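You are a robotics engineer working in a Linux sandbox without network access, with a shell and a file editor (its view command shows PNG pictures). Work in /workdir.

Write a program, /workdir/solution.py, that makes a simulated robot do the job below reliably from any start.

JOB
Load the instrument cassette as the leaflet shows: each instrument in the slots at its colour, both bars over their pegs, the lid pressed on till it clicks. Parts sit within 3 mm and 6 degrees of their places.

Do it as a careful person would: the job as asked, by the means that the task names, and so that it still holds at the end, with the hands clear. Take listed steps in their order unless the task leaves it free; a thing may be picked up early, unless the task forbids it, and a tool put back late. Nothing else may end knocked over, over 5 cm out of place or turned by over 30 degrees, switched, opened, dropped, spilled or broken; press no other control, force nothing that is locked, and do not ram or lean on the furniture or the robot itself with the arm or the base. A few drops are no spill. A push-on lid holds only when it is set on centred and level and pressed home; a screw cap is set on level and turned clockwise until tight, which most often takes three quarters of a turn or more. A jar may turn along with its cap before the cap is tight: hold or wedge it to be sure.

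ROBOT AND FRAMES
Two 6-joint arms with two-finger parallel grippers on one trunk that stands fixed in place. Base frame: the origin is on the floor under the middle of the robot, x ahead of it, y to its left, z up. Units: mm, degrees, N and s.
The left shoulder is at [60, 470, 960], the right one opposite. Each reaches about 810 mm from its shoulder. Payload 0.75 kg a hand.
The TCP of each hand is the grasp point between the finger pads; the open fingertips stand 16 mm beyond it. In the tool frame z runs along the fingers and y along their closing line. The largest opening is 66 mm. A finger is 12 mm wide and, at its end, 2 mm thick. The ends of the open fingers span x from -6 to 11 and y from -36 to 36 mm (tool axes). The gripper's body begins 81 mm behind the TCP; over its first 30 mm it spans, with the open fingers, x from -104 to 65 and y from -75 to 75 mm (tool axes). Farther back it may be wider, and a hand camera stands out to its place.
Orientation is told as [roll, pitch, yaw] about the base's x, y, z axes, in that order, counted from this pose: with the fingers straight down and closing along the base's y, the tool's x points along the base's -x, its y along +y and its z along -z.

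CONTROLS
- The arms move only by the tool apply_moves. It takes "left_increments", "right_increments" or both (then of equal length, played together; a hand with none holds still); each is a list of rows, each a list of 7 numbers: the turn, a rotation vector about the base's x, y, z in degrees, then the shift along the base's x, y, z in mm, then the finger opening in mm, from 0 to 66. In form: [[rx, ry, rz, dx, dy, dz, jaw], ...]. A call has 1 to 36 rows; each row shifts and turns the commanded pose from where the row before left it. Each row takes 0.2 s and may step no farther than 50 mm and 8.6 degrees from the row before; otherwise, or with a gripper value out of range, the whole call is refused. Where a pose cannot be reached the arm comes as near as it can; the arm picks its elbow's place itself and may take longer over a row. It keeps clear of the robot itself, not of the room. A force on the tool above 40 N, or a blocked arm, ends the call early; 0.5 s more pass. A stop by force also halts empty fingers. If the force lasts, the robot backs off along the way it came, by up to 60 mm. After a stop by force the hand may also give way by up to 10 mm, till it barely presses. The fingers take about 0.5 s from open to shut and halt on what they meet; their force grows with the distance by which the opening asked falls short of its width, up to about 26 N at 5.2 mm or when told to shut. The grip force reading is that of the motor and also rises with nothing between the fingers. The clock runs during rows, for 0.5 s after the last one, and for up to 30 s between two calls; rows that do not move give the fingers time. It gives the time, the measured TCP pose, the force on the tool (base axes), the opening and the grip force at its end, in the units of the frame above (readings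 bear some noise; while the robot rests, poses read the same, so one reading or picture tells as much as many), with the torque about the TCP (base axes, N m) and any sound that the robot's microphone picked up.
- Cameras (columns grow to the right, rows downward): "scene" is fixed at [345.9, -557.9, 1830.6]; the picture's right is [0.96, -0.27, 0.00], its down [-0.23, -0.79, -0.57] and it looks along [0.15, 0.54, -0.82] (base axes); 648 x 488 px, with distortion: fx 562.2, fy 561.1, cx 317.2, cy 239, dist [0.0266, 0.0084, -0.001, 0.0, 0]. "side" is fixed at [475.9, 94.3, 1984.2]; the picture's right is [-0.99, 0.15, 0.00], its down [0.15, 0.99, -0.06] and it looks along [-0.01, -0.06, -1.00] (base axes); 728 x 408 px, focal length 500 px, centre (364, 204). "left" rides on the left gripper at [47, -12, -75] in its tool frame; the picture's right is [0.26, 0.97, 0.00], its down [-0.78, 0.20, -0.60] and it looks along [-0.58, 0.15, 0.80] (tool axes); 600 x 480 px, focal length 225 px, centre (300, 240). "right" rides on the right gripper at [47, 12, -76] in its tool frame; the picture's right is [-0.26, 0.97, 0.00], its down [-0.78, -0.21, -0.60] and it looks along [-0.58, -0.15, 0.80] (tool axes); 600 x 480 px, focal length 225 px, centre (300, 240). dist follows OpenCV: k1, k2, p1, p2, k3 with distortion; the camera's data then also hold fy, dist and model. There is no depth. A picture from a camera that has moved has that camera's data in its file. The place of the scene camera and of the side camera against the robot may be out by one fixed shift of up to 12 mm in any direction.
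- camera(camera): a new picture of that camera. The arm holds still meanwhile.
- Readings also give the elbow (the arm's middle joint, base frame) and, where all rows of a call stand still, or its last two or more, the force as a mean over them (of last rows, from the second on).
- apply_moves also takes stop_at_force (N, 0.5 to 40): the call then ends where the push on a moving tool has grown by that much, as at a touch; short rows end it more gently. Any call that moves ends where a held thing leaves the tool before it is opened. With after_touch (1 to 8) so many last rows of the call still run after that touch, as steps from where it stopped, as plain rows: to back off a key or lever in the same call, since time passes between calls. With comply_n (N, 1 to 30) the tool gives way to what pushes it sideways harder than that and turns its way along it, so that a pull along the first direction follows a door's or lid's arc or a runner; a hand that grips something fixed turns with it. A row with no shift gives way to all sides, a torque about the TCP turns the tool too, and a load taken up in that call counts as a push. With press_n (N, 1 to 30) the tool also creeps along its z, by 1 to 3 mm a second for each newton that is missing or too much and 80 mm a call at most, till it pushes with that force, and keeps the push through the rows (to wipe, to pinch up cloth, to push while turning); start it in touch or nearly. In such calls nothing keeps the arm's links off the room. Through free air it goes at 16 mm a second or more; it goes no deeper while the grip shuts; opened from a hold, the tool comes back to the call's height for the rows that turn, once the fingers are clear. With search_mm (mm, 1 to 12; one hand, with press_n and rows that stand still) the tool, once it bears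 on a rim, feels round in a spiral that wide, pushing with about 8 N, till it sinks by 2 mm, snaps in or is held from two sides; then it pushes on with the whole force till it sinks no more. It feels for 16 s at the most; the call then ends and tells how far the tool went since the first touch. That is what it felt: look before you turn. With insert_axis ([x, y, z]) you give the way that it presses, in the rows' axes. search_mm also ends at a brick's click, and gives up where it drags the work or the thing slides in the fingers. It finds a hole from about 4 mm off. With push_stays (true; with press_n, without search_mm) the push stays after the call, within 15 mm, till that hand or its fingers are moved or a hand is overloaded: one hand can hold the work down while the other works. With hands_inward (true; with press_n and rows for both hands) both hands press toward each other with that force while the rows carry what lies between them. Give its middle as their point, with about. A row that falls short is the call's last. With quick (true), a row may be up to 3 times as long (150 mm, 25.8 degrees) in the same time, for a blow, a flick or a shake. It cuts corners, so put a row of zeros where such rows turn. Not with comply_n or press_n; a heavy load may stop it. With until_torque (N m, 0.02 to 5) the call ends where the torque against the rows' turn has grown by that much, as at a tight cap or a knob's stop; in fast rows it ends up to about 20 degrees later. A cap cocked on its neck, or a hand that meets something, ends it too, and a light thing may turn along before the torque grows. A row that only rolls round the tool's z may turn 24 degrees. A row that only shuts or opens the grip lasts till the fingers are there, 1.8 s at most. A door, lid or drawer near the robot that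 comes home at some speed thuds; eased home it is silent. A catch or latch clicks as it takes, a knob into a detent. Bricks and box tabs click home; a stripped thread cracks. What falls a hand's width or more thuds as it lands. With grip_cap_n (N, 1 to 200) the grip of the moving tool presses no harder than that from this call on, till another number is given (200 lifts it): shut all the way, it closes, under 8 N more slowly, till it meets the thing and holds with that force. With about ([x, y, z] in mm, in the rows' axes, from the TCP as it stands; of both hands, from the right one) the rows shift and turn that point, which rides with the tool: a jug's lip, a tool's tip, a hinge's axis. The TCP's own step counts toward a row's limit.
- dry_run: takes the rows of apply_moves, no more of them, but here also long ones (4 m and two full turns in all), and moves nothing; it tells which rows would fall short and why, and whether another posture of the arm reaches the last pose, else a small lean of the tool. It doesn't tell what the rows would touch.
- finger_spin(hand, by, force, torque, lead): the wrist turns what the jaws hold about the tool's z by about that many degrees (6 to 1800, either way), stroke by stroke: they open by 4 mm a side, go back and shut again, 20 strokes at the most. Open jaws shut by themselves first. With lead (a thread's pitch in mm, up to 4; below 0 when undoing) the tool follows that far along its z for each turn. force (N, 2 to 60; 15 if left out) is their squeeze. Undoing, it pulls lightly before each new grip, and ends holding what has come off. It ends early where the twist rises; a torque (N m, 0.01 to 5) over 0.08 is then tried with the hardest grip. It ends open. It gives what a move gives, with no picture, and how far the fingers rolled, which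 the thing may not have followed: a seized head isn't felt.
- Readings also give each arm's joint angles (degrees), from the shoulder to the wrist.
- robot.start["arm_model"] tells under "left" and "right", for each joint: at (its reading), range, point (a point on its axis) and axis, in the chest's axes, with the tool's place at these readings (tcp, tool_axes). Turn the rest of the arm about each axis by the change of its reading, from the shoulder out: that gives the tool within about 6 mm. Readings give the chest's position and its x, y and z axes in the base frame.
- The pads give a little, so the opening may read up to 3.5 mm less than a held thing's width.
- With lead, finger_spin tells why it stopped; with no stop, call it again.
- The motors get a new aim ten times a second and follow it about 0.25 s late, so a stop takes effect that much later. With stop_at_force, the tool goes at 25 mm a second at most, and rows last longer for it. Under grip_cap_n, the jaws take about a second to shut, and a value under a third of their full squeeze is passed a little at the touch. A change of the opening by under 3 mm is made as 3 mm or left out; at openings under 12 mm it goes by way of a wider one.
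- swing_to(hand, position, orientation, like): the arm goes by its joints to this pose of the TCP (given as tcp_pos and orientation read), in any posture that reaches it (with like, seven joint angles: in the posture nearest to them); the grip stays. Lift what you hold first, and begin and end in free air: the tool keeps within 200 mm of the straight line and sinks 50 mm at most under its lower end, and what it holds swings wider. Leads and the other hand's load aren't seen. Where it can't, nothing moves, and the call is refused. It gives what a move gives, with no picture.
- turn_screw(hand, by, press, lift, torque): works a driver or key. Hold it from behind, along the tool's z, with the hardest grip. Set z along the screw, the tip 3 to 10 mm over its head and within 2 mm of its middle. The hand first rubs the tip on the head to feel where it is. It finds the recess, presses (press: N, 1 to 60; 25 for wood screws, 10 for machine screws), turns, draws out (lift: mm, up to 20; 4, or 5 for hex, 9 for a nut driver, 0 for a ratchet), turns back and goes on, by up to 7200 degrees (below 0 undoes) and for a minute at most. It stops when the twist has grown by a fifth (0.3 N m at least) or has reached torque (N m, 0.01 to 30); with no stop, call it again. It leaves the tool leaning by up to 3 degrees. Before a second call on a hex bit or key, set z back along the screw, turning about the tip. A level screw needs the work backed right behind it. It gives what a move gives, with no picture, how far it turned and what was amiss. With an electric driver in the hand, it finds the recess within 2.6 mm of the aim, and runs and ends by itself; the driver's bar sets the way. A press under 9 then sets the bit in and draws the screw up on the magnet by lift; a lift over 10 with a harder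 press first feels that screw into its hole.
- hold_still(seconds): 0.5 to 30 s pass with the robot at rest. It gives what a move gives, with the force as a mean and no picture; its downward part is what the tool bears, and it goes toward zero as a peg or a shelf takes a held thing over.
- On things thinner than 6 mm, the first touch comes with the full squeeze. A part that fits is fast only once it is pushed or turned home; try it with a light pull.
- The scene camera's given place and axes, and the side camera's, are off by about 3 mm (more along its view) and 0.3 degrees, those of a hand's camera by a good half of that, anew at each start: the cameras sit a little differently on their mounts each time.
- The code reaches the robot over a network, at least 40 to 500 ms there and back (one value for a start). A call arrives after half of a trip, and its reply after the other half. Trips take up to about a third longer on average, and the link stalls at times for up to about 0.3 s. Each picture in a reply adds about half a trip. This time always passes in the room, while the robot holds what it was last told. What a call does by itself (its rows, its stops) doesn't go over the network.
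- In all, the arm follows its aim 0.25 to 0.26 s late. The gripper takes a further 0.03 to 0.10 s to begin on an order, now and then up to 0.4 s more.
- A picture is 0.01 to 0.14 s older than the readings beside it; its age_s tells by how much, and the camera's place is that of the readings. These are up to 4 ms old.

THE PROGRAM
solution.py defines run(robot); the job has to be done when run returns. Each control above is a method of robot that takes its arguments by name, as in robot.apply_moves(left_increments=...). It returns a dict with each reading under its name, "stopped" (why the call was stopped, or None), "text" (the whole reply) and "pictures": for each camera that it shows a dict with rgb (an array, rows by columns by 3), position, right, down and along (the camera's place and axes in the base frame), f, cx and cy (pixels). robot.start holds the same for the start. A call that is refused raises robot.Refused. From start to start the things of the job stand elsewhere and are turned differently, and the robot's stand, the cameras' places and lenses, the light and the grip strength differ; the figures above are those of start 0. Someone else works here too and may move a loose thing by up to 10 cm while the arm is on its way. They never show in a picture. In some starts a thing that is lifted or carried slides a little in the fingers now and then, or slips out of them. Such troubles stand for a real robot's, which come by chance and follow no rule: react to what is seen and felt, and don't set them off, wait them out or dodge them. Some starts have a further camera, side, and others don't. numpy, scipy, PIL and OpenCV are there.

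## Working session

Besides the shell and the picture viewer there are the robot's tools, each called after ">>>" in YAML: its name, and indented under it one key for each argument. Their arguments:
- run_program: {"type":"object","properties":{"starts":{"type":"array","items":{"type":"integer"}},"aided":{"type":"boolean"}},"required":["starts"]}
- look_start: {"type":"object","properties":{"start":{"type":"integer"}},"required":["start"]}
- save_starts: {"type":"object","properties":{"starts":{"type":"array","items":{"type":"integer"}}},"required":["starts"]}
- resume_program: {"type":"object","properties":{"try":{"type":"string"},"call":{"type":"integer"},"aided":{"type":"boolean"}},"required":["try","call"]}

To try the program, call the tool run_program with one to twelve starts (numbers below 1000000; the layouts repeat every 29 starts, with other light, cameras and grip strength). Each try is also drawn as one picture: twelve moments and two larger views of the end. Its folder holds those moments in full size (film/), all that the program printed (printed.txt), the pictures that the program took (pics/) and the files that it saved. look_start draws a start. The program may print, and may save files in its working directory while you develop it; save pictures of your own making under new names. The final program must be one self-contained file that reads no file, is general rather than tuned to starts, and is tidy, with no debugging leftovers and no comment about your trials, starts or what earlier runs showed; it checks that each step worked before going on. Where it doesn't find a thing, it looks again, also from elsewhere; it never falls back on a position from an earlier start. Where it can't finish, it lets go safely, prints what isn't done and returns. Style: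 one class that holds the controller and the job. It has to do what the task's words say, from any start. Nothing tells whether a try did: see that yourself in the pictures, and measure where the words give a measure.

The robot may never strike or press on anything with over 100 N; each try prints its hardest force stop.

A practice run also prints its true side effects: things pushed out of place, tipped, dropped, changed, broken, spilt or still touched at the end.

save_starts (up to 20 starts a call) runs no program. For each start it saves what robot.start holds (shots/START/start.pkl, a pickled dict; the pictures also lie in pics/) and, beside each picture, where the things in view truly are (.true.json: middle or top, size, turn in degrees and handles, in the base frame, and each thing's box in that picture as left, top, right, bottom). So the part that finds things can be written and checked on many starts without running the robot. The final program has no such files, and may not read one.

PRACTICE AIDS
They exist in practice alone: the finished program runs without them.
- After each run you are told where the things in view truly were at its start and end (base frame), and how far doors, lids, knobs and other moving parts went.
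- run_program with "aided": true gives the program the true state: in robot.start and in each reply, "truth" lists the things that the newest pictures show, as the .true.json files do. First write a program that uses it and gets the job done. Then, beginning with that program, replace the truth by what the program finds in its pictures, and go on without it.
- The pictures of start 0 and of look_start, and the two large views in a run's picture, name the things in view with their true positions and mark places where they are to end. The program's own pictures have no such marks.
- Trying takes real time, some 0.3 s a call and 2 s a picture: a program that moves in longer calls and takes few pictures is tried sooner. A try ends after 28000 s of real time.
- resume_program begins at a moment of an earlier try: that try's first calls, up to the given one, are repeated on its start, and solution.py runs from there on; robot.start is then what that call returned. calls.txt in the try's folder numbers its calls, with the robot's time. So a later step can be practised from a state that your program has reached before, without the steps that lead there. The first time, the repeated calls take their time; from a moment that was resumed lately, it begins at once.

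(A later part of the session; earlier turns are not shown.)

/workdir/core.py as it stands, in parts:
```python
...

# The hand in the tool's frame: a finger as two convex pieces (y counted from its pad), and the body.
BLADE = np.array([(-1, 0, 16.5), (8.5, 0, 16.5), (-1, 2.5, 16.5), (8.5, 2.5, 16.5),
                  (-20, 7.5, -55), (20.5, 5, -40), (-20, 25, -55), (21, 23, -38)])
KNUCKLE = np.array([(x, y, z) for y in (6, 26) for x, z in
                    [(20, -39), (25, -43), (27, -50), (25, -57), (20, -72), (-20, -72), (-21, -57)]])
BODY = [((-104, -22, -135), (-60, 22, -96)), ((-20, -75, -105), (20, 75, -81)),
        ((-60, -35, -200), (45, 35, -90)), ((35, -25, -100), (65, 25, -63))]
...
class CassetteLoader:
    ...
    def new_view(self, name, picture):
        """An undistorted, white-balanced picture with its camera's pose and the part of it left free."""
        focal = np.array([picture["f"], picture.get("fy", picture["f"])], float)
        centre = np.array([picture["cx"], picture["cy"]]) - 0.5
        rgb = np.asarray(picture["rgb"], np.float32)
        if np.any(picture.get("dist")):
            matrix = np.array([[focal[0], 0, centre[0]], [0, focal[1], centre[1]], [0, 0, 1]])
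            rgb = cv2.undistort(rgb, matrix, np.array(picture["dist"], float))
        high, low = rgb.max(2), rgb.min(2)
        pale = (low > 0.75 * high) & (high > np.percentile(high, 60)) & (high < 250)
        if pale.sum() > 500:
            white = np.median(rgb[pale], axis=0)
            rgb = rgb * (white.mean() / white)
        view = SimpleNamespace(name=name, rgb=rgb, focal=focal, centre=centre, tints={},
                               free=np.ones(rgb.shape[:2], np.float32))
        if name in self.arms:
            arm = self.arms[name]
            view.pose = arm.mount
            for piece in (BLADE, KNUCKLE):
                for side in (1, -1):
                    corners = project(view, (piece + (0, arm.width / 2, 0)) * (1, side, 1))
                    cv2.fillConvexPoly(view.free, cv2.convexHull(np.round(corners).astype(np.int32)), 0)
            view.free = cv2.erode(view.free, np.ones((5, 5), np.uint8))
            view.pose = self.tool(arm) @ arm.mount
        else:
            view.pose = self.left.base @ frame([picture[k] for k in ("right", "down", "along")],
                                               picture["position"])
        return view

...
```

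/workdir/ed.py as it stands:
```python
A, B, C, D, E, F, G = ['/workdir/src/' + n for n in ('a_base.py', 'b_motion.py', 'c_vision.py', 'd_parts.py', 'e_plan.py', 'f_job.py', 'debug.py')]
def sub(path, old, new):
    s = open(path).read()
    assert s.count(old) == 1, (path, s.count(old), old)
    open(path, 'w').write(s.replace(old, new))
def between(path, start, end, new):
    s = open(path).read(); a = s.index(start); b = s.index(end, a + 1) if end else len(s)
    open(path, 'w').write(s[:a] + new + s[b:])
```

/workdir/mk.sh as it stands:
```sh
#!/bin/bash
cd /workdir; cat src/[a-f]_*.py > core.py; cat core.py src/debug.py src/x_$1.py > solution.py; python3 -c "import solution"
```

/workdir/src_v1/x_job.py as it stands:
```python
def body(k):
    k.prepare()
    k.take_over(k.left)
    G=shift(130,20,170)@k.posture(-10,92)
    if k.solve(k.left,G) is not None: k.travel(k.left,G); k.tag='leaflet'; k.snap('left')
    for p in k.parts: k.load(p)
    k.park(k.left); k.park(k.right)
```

View /workdir/v/a.png

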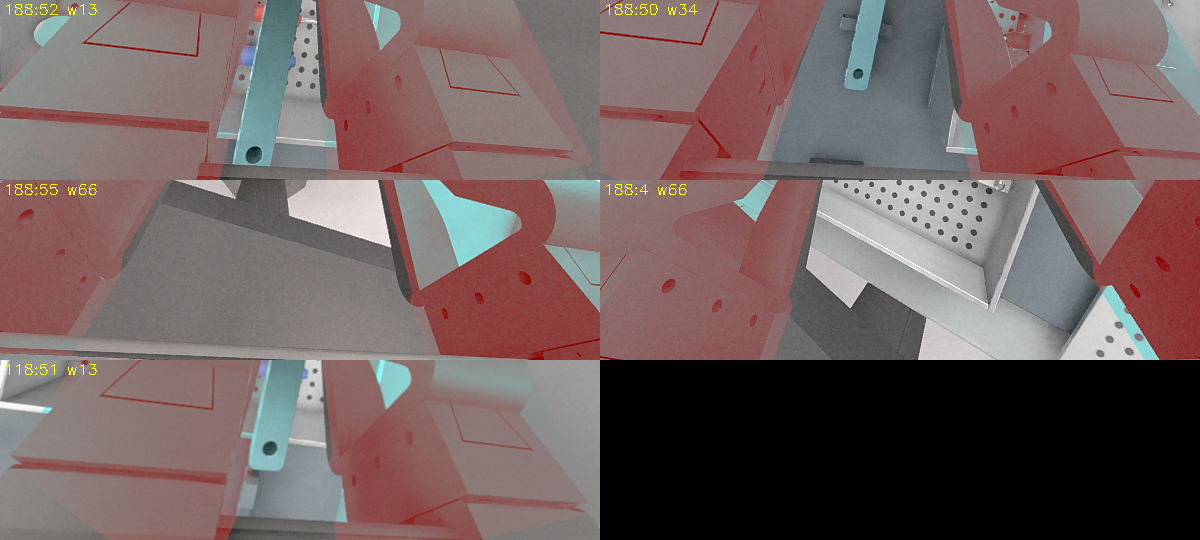

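```bash
cd /workdir && python3 - <<'E'
from ed import *
sub(A,"a finger as two convex pieces","a finger as three convex pieces")
sub(A,"BODY = [((-104","RACK = np.array(list(product((-20, 25), (-45, 0), (-77, -74.5))))\nBODY = [((-104")
sub(C,"for piece in (BLADE, KNUCKLE):","for piece in (BLADE, KNUCKLE, RACK):")
E
./mk.sh job; python3 u12.py '030*' '029*'; grep -c "hoist" core.py
```

```text
029_start148 57 [ 1.01  0.63  3.    0.   -3.91  0.51] (184, 153, 186, 0.6, 0)
029_start148 58 [-0.7   0.35  3.    0.   -2.33  0.14] (183, 166, 184, 0.64, 0)
029_start148 59 [-0.73 -0.22  3.    0.   -2.22 -0.14] (184, 168, 185, 0.42, 0)
029_start148 60 [-1.06  0.54  3.    0.   -0.   -0.01] (186, 166, 189, 0.37, 0)
029_start152 58 [  1.22  -0.2  -11.41   0.    -6.29   0.42] (293, 291, 301, 0.11, 1)
029_start152 59 [  4.36  -1.   -10.89   0.    -0.5    0.13] (298, 298, 300, 0.1, 1)
029_start162 52 [ 0.52 -1.12  0.    0.   -0.   -0.88] (164, 148, 166, 0.63, 0)
029_start162 53 [-0.64  0.4   3.    0.   -0.   -0.06] (161, 147, 162, 0.24, 0)
029_start171 49 [-0.71 -0.12 -1.82 -0.   -4.53  0.36] (283, 271, 300, -0.02, 1)
029_start171 59 [-0.07  0.23  2.58  0.    0.3  -1.01] (269, 251, 270, 0.06, 1)
029_start172 51 [  0.6    0.19 -10.88  -0.    -0.04  -0.54] (287, 280, 296, -0.16, 1)
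029_start172 52 [  0.26  -1.5  -10.24  -0.     1.66   0.53] (293, 288, 298, -0.1, 1)
029_start172 53 [ -5.11  -0.91 -10.74  -0.    -0.08  -1.42] (288, 284, 294, -0.01, 1)
029_start173 51 [-0.69  0.02  3.    0.    0.   -0.15] (242, 225, 241, 0.34, 0)
029_start173 52 [-3.77  0.47  3.    0.    0.   -0.02] (239, 219, 241, 0.33, 0)
030_start188 53 [-2.5   0.53  2.73 -0.    0.31 -0.11] (262, 252, 265, -0.08, 1)
030_start188 54 [-2.67  0.49  2.97 -0.    0.38 -0.16] (260, 249, 262, -0.06, 1)
030_start190 46 [-0.11  0.09 -8.7  -0.   -1.32  0.14] (295, 272, 300, -0.27, 1)
128 [-0.02  0.06 -0.4   0.   -0.05  0.03  0.04  0.7 ]
[[-0.76 -0.54 -1.71 -0.   -1.49 -0.7  -0.26  0.  ]
 [-0.21 -0.06 -0.55 -0.   -0.1  -0.12 -0.08  0.  ]
 [ 0.09  0.03  0.    0.    0.   -0.01 -0.01  1.  ]
 [ 0.27  0.19  0.11  0.    0.22  0.1   0.11  1.  ]
 [ 1.01  0.6   2.99  0.    1.18  1.07  0.44  1.  ]]
6
```

View /workdir/v/a.png

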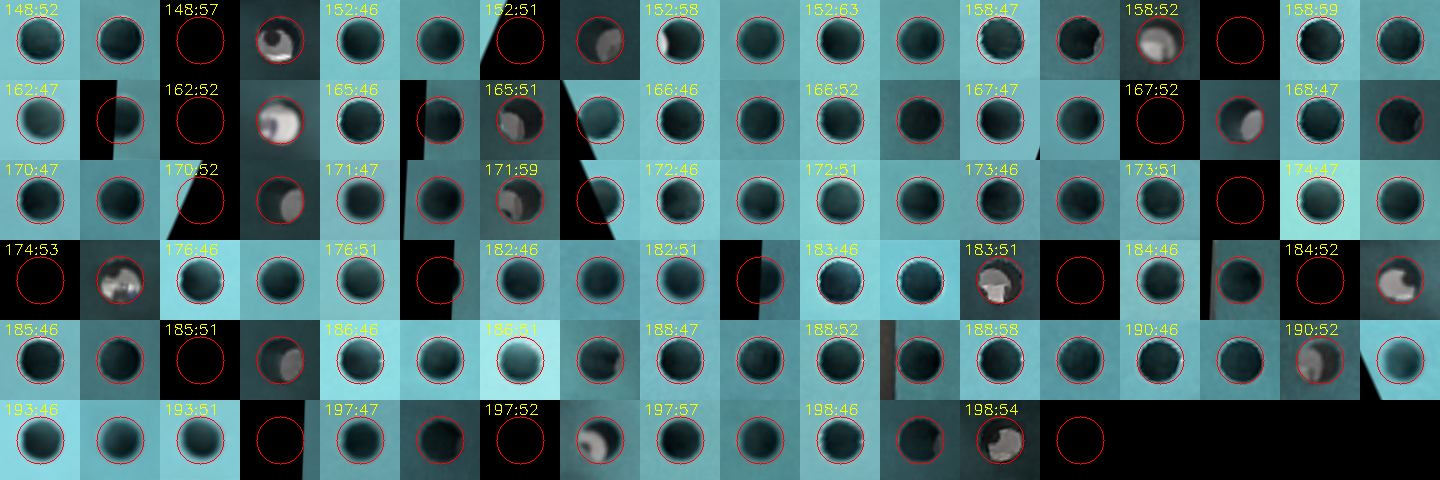

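```bash
cd /workdir && ls && wc -l src/* && cat mk.sh && cat src/x_job.py && (timeout 550 python3 t3.py 3 19 23 | cut -c1-260)
```

```text
c1.py
c2.py
c3.py
c4.py
c5.py
c6.py
c7.py
core.py
dev.py
e1.py
e10.py
e2.py
e3.py
e4.py
e5.py
e6.py
e7.py
e8.py
e9.py
ed.py
grid.py
harness.py
k1.py
k2.py
k3.py
kin.py
lay.py
m3.pkl
m3.py
mk.sh
mlog.py
mock.py
mont.py
off.py
old
p1.py
p2.py
p3.py
p4.py
p5.py
pics
runs
s1.py
s2.py
s3.py
s4.py
s5.py
s6.py
s7.py
s8.py
shots
solution.py
src
src_v1
src_v2
start0
t1.py
t2.py
t3.py
t4.py
t5.py
u1.py
u10.py
u11.py
u12.py
u13.py
u14.py
u2.py
u3.py
u4.py
u5.py
u6.py
u7.py
u8.py
u9.py
v
  183 src/a_base.py
  226 src/b_motion.py
  238 src/c_vision.py
  160 src/d_parts.py
   89 src/debug.py
  186 src/e_plan.py
  298 src/f_job.py
   24 src/x_chaos.py
   27 src/x_data.py
   55 src/x_fric.py
    3 src/x_job.py
   19 src/x_low.py
   61 src/x_rep.py
   18 src/x_stair.py
 1587 total
#!/bin/bash
cd /workdir; cat src/[a-f]_*.py > core.py; cat core.py src/debug.py src/x_$1.py > solution.py; python3 -c "import solution"
def body(k):
    if RESUME: k.prepare = lambda: None
    k.run()
3 fir:l l41 r-6 s8 o20 j28 | sec:l l43 r-13 s8 o-66 j29 | lid:r l45 r-0 s0 o-0 j27
19 fir:l l30 r-0 s-0 o20 j26 | sec:l l45 r-0 s8 o0 j27
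23 ora:l l31 r6 s-0 o0 j24 | fir:l l45 r-6 s16 o20 j29 | sec:l l45 r-6 s24 o-78 j30 STAGE[ 42.4 -45. ] | sec:l l30 r-0 s-0 o20 j26 | lid:r l45 r-0 s0 o-0 j27 STAGE[ -41.6 -145.9] | lid:l l32 r-13 s24 o0 j26
```

```bash
cd /workdir && cat src/a_base.py src/b_motion.py
```

```text
"""Load the instrument cassette: six instruments, two retaining bars, then the lid.

All poses are 4 x 4 matrices in the cassette's frame (origin in the middle of its floor, x away
from the robot, z up; mm and degrees). The perforation of the floor serves as a calibration
target: each hand picture that shows it refines that arm's joint offsets and camera mount.
"""
from itertools import product
from types import SimpleNamespace

import cv2
import numpy as np
from scipy.optimize import least_squares
from scipy.spatial import cKDTree
from scipy.spatial.transform import Rotation

# The arms: moving joints, how far each sags and sticks (degrees) at a middling reach, and how stiff
# it is (N mm per square degree).
JOINTS = [0, 1, 3, 4, 5, 6]
SAG = np.array([0.0, 1.1, 0.6, 0.0, 0.15, 0.0])
SLACK = np.array([0.2, 0.65, 0.42, 0.18, 0.14, 0.28])
STIFFNESS = np.array([60.0, 60.0, 42.0, 15.0, 14.0, 8.0])
BIAS_RANGE = (-1.0, -1.2, -3.0, -1.6, -1.6, -1.6), (1.0, 2.0, 2.4, 1.6, 1.8, 1.8)
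STRAIGHTEST = 35.5
FINGERS_DOWN = np.diag([-1.0, 1.0, -1.0, 1.0])

# The hand in the tool's frame: a finger as three convex pieces (y counted from its pad), and the body.
BLADE = np.array([(-1, 0, 16.5), (8.5, 0, 16.5), (-1, 2.5, 16.5), (8.5, 2.5, 16.5),
                  (-20, 7.5, -55), (20.5, 5, -40), (-20, 25, -55), (21, 23, -38)])
KNUCKLE = np.array([(x, y, z) for y in (6, 26) for x, z in
                    [(20, -39), (25, -43), (27, -50), (25, -57), (20, -72), (-20, -72), (-21, -57)]])
RACK = np.array(list(product((-20, 25), (-45, 0), (-77, -74.5))))
BODY = [((-104, -22, -135), (-60, 22, -96)), ((-20, -75, -105), (20, 75, -81)),
        ((-60, -35, -200), (45, 35, -90)), ((35, -25, -100), (65, 25, -63))]
PAD = np.array([3.7, 0.0, 11.0])

# The cassette.
HUES = dict(green=135, red=0, blue=220, orange=22, purple=275, yellow=47, teal=183)
INSTRUMENTS = ["green", "red", "blue", "orange", "purple", "yellow"]
HOLE_PITCH = 9.5
FLOOR_HOLES = np.array([(i - 8.5, j - 8.5, 0) for i in range(18) for j in range(18)]) * HOLE_PITCH + (-0.75, 1.25, 0)
LID_HOLES = FLOOR_HOLES[(np.abs(FLOOR_HOLES[:, 0] - 4) > 33) | (np.abs(FLOOR_HOLES[:, 1]) > 48)]
SLOT_PITCH, SLOT_Z, BAR_Z, LID_Z = 25.0, 12.5, 23.5, 36.0
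RIM = np.array([93.0, 95.0, 32.5])
COMB_X, COMB_TOP, PEG_Y, PEG_TOP = 34.0, 17.0, 79.0, 27.5
BOARD = -5.5
TAB_DEPTH = 12.0
LOOKOUTS = [(10, 215), (70, 0), (10, -210), (90, 290), (-60, 300), (-60, 40), (170, 150), (150, -150), (-60, -260)]

# The parts, each with its x along its length: half sizes of what is gripped (of the lid, the handle).
HALF = dict(instrument=np.array([55, 5.5, 5.5]), bar=np.array([88, 7, 5.0]), lid=np.array([25, 7.5, 8.0]))
CIRCLE = np.array([(np.cos(angle), np.sin(angle), 0) for angle in np.radians(np.arange(9, 360, 18))])
BAR_HOLES = np.vstack([3 * CIRCLE + (x, 0, HALF["bar"][2]) for x in (PEG_Y, -PEG_Y)])
SPAN = dict(instrument=COMB_X, bar=PEG_Y, lid=90.0)
SUPPORTS = dict(instrument=(COMB_X, 3.0), bar=(54.5, -5.0))
TIP_DEPTHS = dict(instrument=(8.0, 4.5), bar=(6.0, 4.0), lid=(4.0,))
HOVER = dict(instrument=12.0, bar=12.5, lid=16.0)
DROP = dict(instrument=1.0, bar=2.0, lid=1.0)
AIM = dict(instrument=0.8, bar=0.55, lid=0.7)
NUDGES = dict(instrument=(0, 0, 0), bar=(0, 0, 0, 1.5, -1.5, 0, 3, -3, 0), lid=(0, 0, 0, 0))
ENTERED = dict(instrument=5.0, bar=3.0, lid=3.5)
GRIP_OFFSETS = dict(instrument=(0, -12, 12, -30, 30), bar=(20, 0, -25, -38, 45, -50, -66, -78), lid=(0,))


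def unit(v):
    v = np.asarray(v, float)
    return v / np.linalg.norm(v, axis=-1, keepdims=True)


def length(v):
    return float(np.linalg.norm(v))


def turn(x=0.0, y=0.0, z=0.0):
    """Pose that turns by a rotation vector."""
    T = np.eye(4)
    T[:3, :3] = cv2.Rodrigues(np.radians([float(x), float(y), float(z)]))[0]
    return T


def shift(x=0.0, y=0.0, z=0.0):
    T = np.eye(4)
    T[:3, 3] = x, y, z
    return T


def frame(axes, origin):
    """Pose from three nearly orthogonal axes and an origin."""
    u, _, v = np.linalg.svd(np.array(axes, float).T)
    T = shift(*origin)
    T[:3, :3] = u @ v
    return T


def inverse(T):
    return np.linalg.inv(T)


def carry(T, points):
    return np.asarray(points, float) @ T[:3, :3].T + T[:3, 3]


def nudged(T, step):
    """The pose shifted by step[:3] and turned about its own origin by step[3:], in outer axes."""
    out = turn(*step[3:]) @ T
    out[:3, 3] = T[:3, 3] + step[:3]
    return out


def gap(goal, start):
    """The step that nudges start onto goal."""
    R = goal[:3, :3] @ start[:3, :3].T
    v = np.array([R[2, 1] - R[1, 2], R[0, 2] - R[2, 0], R[1, 0] - R[0, 1]]) / 2
    sine, cosine = length(v), (np.trace(R) - 1) / 2
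    if cosine < -0.99:
        v = Rotation.from_matrix(R).as_rotvec()
    elif sine > 1e-9:
        v *= np.arctan2(sine, cosine) / sine
    return np.concatenate([goal[:3, 3] - start[:3, 3], np.degrees(v)])


def heading(v):
    return float(np.degrees(np.arctan2(v[1], v[0])))


def wrapped(angle, period=360.0):
    return (angle + period / 2) % period - period / 2


def block(low, high):
    """The eight corners of a box."""
    return np.array([(x, y, z) for z in (low[2], high[2]) for y in (low[1], high[1]) for x in (low[0], high[0])], float)


def filled(corners, counts):
    """A lattice of points through a solid with eight corners, with so many points along x, y and z."""
    x, y, z = (np.linspace((1, 0), (0, 1), count) for count in counts)
    return np.einsum("ak,bj,ci,kjid->abcd", z, y, x, np.reshape(corners, (2, 2, 2, 3))).reshape(-1, 3)


def best_of(fits):
    """Of the fits (score first) that aren't None, the one that scores highest."""
    return max(filter(None, fits), key=lambda fit: fit[0], default=None)


def project(view, points):
    p = carry(inverse(view.pose), points)
    return p[..., :2] / np.maximum(p[..., 2:], 1.0) * view.focal + view.centre


def on_level(view, pixels, z):
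    """Where the rays through the pixels meet the level z."""
    d = (np.asarray(pixels, float) - view.centre) / view.focal
    d = np.concatenate([d, np.ones(d.shape[:-1] + (1,))], -1) @ view.pose[:3, :3].T
    return view.pose[:3, 3] + d * (z - view.pose[2, 3]) / np.minimum(d[..., 2:], -1e-3)


def sample(image, pixels):
    """Values of an image at a 2-D array of pixel positions; zero outside."""
    pixels = np.asarray(pixels, np.float32)
    return cv2.remap(image, pixels[..., 0], pixels[..., 1], cv2.INTER_LINEAR)


# The top of the lid's plate, seen from the middle of its handle.
PLATE = shift(z=-HALF["lid"][2]) @ turn(z=90)


class CassetteLoader:
    """Controller for both arms and the job of loading the cassette."""

    def __init__(self, robot):
        self.robot = robot
        self.reply = robot.start
        self.left, self.right = self.new_arm("left"), self.new_arm("right")
        self.arms = {"left": self.left, "right": self.right}
        self.cassette = np.eye(4)
        self.slots = {}
        self.supports = []
        self.searches = 0
        self.clicked = False
        self.parts = [self.new_part(colour + " instrument", "instrument", colour) for colour in INSTRUMENTS]
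        self.parts += [self.new_part("first bar", "bar", "teal"), self.new_part("second bar", "bar", "teal"),
                       self.new_part("lid", "lid", "teal")]
        self.body = np.vstack([filled(block(low, high), np.subtract(high, low) // 11 + 2) for low, high in BODY])

    # ---------------------------------------------------------------- kinematics

    def new_arm(self, name):
        start = self.robot.start
        model, picture = start["arm_model"][name], start["pictures"][name]
        chest = frame(start["chest axes"], start["chest position"])
        camera = frame([picture[k] for k in ("right", "down", "along")], picture["position"])
        arm = SimpleNamespace(
            name=name, zero=np.array(model["at"])[JOINTS], limits=np.array(model["range"])[JOINTS],
            points=carry(chest, model["point"])[JOINTS],
            axes=unit(np.array(model["axis"])[JOINTS]) @ chest[:3, :3].T,
            home=chest @ frame(model["tool_axes"], model["tcp"]),
            given_mount=inverse(self.read_pose(name)) @ camera,
            base=np.eye(4), offsets=np.zeros(6), sightings=[], jaw=66.0, load=None, held=None,
            head=0.0 if name == "left" else 75.0, parked=False,
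            aim=None, side=np.zeros(6), bias=np.zeros(6))
        arm.mount = arm.given_mount
        self.read_joints(arm)
        return arm

    def read_pose(self, name):
        T = shift(*self.reply[name + "_tcp_pos"])
        T[:3, :3] = Rotation.from_euler("xyz", self.reply[name + "_orientation"], degrees=True).as_matrix()
        return T @ FINGERS_DOWN

    def read_joints(self, arm):
        """Joint angles from the coarse joint readings and the finer pose reading together."""
        q = np.array(self.reply[arm.name + "_joint angles"])[JOINTS]
        T, jacobian = self.chain(arm, q)
        weights = np.array([1, 1, 1, 3, 3, 3.0])
        system = np.vstack([jacobian * weights[:, None], 3 * np.eye(6)])
        misfit = np.concatenate([gap(self.read_pose(arm.name), T) * weights, np.zeros(6)])
        arm.q = q + np.linalg.lstsq(system, misfit, rcond=None)[0]
        arm.width = self.reply[arm.name + "_grip_width"]

    def accept(self, reply):
        self.reply = reply
        for arm in self.arms.values():
            self.read_joints(arm)
            if arm.load is self.parts[-1] and any(word in str(reply.get("heard")) for word in ("snap", "click")):
                self.clicked = True

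    @staticmethod
    def chain(arm, q):
        """Tool pose in the robot's frame at these joint angles, and its Jacobian."""
        T, axes, points = np.eye(4), np.empty((6, 3)), np.empty((6, 3))
        for i in range(6):
            axes[i], points[i] = T[:3, :3] @ arm.axes[i], T[:3, :3] @ arm.points[i] + T[:3, 3]
            link = turn(*arm.axes[i] * (q[i] - arm.zero[i]))
            link[:3, 3] = arm.points[i] - link[:3, :3] @ arm.points[i]
            T = T @ link
        T = T @ arm.home
        return T, np.vstack([np.radians(np.cross(axes, T[:3, 3] - points)).T, axes.T])

    def tool(self, arm):
        """Where the tool truly is."""
        return arm.base @ self.chain(arm, arm.q + arm.offsets)[0]

    def solve(self, arm, goal, seed=None, spare=0.0):
        """Joint readings at which the tool truly is at the goal, or None if out of reach."""
        goal = inverse(arm.base) @ goal
        wrist = carry(goal, carry(inverse(arm.home), arm.points[4])) - arm.points[1]
        if length(wrist) > 597 - spare:
            return None
        if seed is None:
            swung = wrapped(heading(wrist) - heading(arm.points[4] - arm.points[1]))
            q = np.array([arm.zero[0] + swung * arm.axes[0, 2], 20, 70, 0, 70, 0])
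            T, jacobian = self.chain(arm, q)
            q[5] = gap(goal, T)[3:] @ jacobian[3:, 5]
        else:
            q = seed + arm.offsets
        for _ in range(40):
            T, jacobian = self.chain(arm, q)
            error = gap(goal, T)
            if np.abs(error).max() < 0.005:
                q = q - arm.offsets
                if seed is None:
                    q[5] = wrapped(q[5])
                margin = 2 + spare
                inside = np.all(q > arm.limits[:, 0] + margin) and np.all(q < arm.limits[:, 1] - margin)
                return q if inside and q[2] > STRAIGHTEST + spare and q[4] > 8 + spare else None
            step = np.linalg.solve(jacobian.T @ jacobian + 1e-4 * np.eye(6), jacobian.T @ error)
            q = q + step * min(1.0, 20 / np.abs(step).max())
        return None

    # ---------------------------------------------------------------- motion

    def lag(self, arm, q):
        """How far the joints rest from their aim, having last moved to arm.side."""
        load = np.ones(6)
        load[1] = length((self.chain(arm, q)[0][:3, 3] - arm.points[1])[:2]) / 550
        return (SAG - arm.side * SLACK) * load + arm.bias

    def send(self, arm, aims, rest=2, **options):
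        """Play joint aims as rows of the robot's own increments."""
        rows, T = [], self.chain(arm, arm.aim)[0]
        for aim in aims:
            previous, T = T, self.chain(arm, aim)[0]
            step = gap(T, previous)
            count = int(max(length(step[:3]) / 48, length(step[3:]) / 8.4)) + 1
            rows += [[*(step[3:] / count).tolist(), *(step[:3] / count).tolist(), arm.jaw]] * count
            arm.aim = aim
        rows += [[0.0] * 6 + [arm.jaw]] * rest
        for i in range(0, len(rows), 36):
            self.accept(self.robot.apply_moves(**{arm.name + "_increments": rows[i:i + 36]}, **options))
            if self.reply["stopped"]:
                arm.side, arm.bias = np.zeros(6), np.zeros(6)
                arm.aim = arm.q - self.lag(arm, arm.q)
                raise RuntimeError("the %s arm was stopped: %s" % (arm.name, self.reply["stopped"]))

    def follow(self, arm, path):
        """Move along joint readings, taking up the slack wherever a joint reverses."""
        aims, previous, extreme = [], arm.q, arm.q
        for q in path:
            travel = q - extreme
            reverses = (travel * arm.side <= 0) & (np.abs(travel) > 0.06)
            arm.side = np.where(reverses, np.sign(travel), arm.side)
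            extreme = np.where(travel * arm.side > 0, q, extreme)
            if not aims:
                aims.append(previous - self.lag(arm, previous))
            aims.append(q - self.lag(arm, q))
        self.send(arm, aims)
        arm.bias = np.clip(arm.bias + arm.q - arm.aim - self.lag(arm, arm.q), *BIAS_RANGE)

    def move(self, arm, *goals, stride=24.0):
        """Move the tool along straight lines through the goals, easing in and out."""
        path, start, q = [], self.tool(arm), arm.q
        for goal in goals:
            step, first, last = gap(goal, start), q, self.solve(arm, goal, q)
            if last is None:
                raise RuntimeError("a pose is out of the %s arm's reach" % arm.name)
            count = int(1.5 * max(length(step[:3]) / stride, length(step[3:]) / 5)) + 2
            for part in (1 - np.cos(np.pi * np.arange(1, count + 1) / count)) / 2:
                q = self.solve(arm, nudged(start, step * part), q)
                q = first + (last - first) * part if q is None else q
                path.append(q)
            start = goal
        self.follow(arm, path)

    def settle(self, arm, goal, points, across, height, tries=6):
        """Correct the pose until the points (tool frame) are that near to where the goal puts them.

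        Small errors are taken out by the wrist and the shoulder alone: the other joints stay stuck.
        """
        goal = inverse(arm.base) @ goal
        for attempt in range(tries + 1):
            T, jacobian = self.chain(arm, arm.q + arm.offsets)
            errors, whole = carry(goal, points) - carry(T, points), gap(goal, T)
            aside, rise = np.linalg.norm(errors[:, :2], axis=1).max(), errors[:, 2].mean()
            if aside < across and abs(rise) < height:
                return True
            if attempt == tries:
                return False
            if length(errors[:, :2].mean(0)) > 3.5 or length(whole[3:5]) > 3 or abs(rise) > 20:
                step = np.linalg.lstsq(jacobian, whole, rcond=None)[0]
            else:
                levers = carry(T, points) - T[:3, 3]
                rates = jacobian[:3] + np.radians(np.cross(jacobian[3:].T, levers[:, None])).transpose(0, 2, 1)
                system, wanted, joints = rates[:, :2].reshape(-1, 6), errors[:, :2].ravel(), [3, 4, 5]
                if abs(rise) > 0.8 * height:
                    system, wanted, joints = np.vstack([system, rates[:, 2].mean(0)]), np.append(wanted, rise), [1, 3, 4, 5]
                step = np.zeros(6)
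                step[joints] = np.linalg.lstsq(system[:, joints], wanted, rcond=None)[0]
            count = int(abs(rise) / 3) + 1
            self.follow(arm, [arm.q + step * (i + 1) / count for i in range(count)])

    def hoisted(self, arm, q, rise):
        """The joint readings with the tool so much higher, by the shoulder alone."""
        return q + np.eye(6)[1] * rise / self.chain(arm, q)[1][2, 1]

    def hoist(self, arm, rise):
        self.follow(arm, np.linspace(arm.q, self.hoisted(arm, arm.q, rise), int(abs(rise) / 2.5) + 2)[1:])

    def above(self, arm, goal, rise):
        """The pose from which the shoulder alone lowers the tool by so much onto the goal."""
        q = self.solve(arm, goal, arm.q)
        if q is None:
            raise RuntimeError("a pose is out of the %s arm's reach" % arm.name)
        return arm.base @ self.chain(arm, self.hoisted(arm, q, rise) + arm.offsets)[0]

    def lower(self, arm, goal, points):
        """Lower the points (tool frame) to the goal by the shoulder alone. Returns the height that is left."""
        def left():
            return np.mean(carry(self.tool(arm), points)[:, 2] - carry(goal, points)[:, 2])

        bias = arm.bias
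        for _ in range(3):
            height = left()
            if height < 1.0:
                break
            self.hoist(arm, -height)
            if left() > max(height - 0.7, 2.5) or self.reply[arm.name + "_wrist_force"][2] > 14:
                break
        arm.bias = bias
        return left()

    def press(self, arm):
        """Push straight down, harder and harder, then ease off. Tells whether there was a click."""
        rest, give = arm.aim, -self.chain(arm, arm.q)[1][2] / STIFFNESS
        for force in range(6, 60, 3):
            clicked = self.clicked
            self.send(arm, np.linspace(arm.aim, rest + give * force, 3)[1:])
            if clicked or length(self.reply[arm.name + "_wrist_force"]) > 34:
                break
        self.send(arm, np.linspace(arm.aim, rest, 7)[1:])
        return self.clicked

    def swing(self, arm, q):
        """Go by the joints to these readings. The first swing also tells where the robot is aiming."""
        if arm.aim is None:
            arm.side = np.sign(q - arm.q) * (np.abs(q - arm.q) > 2)
            arm.aim = q - self.lag(arm, q)
            T = self.chain(arm, arm.aim)[0] @ FINGERS_DOWN
            try:
                return self.accept(self.robot.swing_to(
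                    hand=arm.name, position=T[:3, 3].tolist(), like=np.insert(arm.aim, 2, 0.0).tolist(),
                    orientation=Rotation.from_matrix(T[:3, :3]).as_euler("xyz", degrees=True).tolist()))
            except self.robot.Refused:
                arm.side = np.zeros(6)
                arm.aim = arm.q - self.lag(arm, arm.q)
        self.follow(arm, np.linspace(arm.q, q, int(length((q - arm.q) * (2, 2, 2, 1, 1, 1)) / 7) + 2)[1:])

    def set_jaw(self, arm, opening, rest=4, **options):
        arm.jaw = float(opening)
        self.send(arm, [], rest=rest, **options)
```

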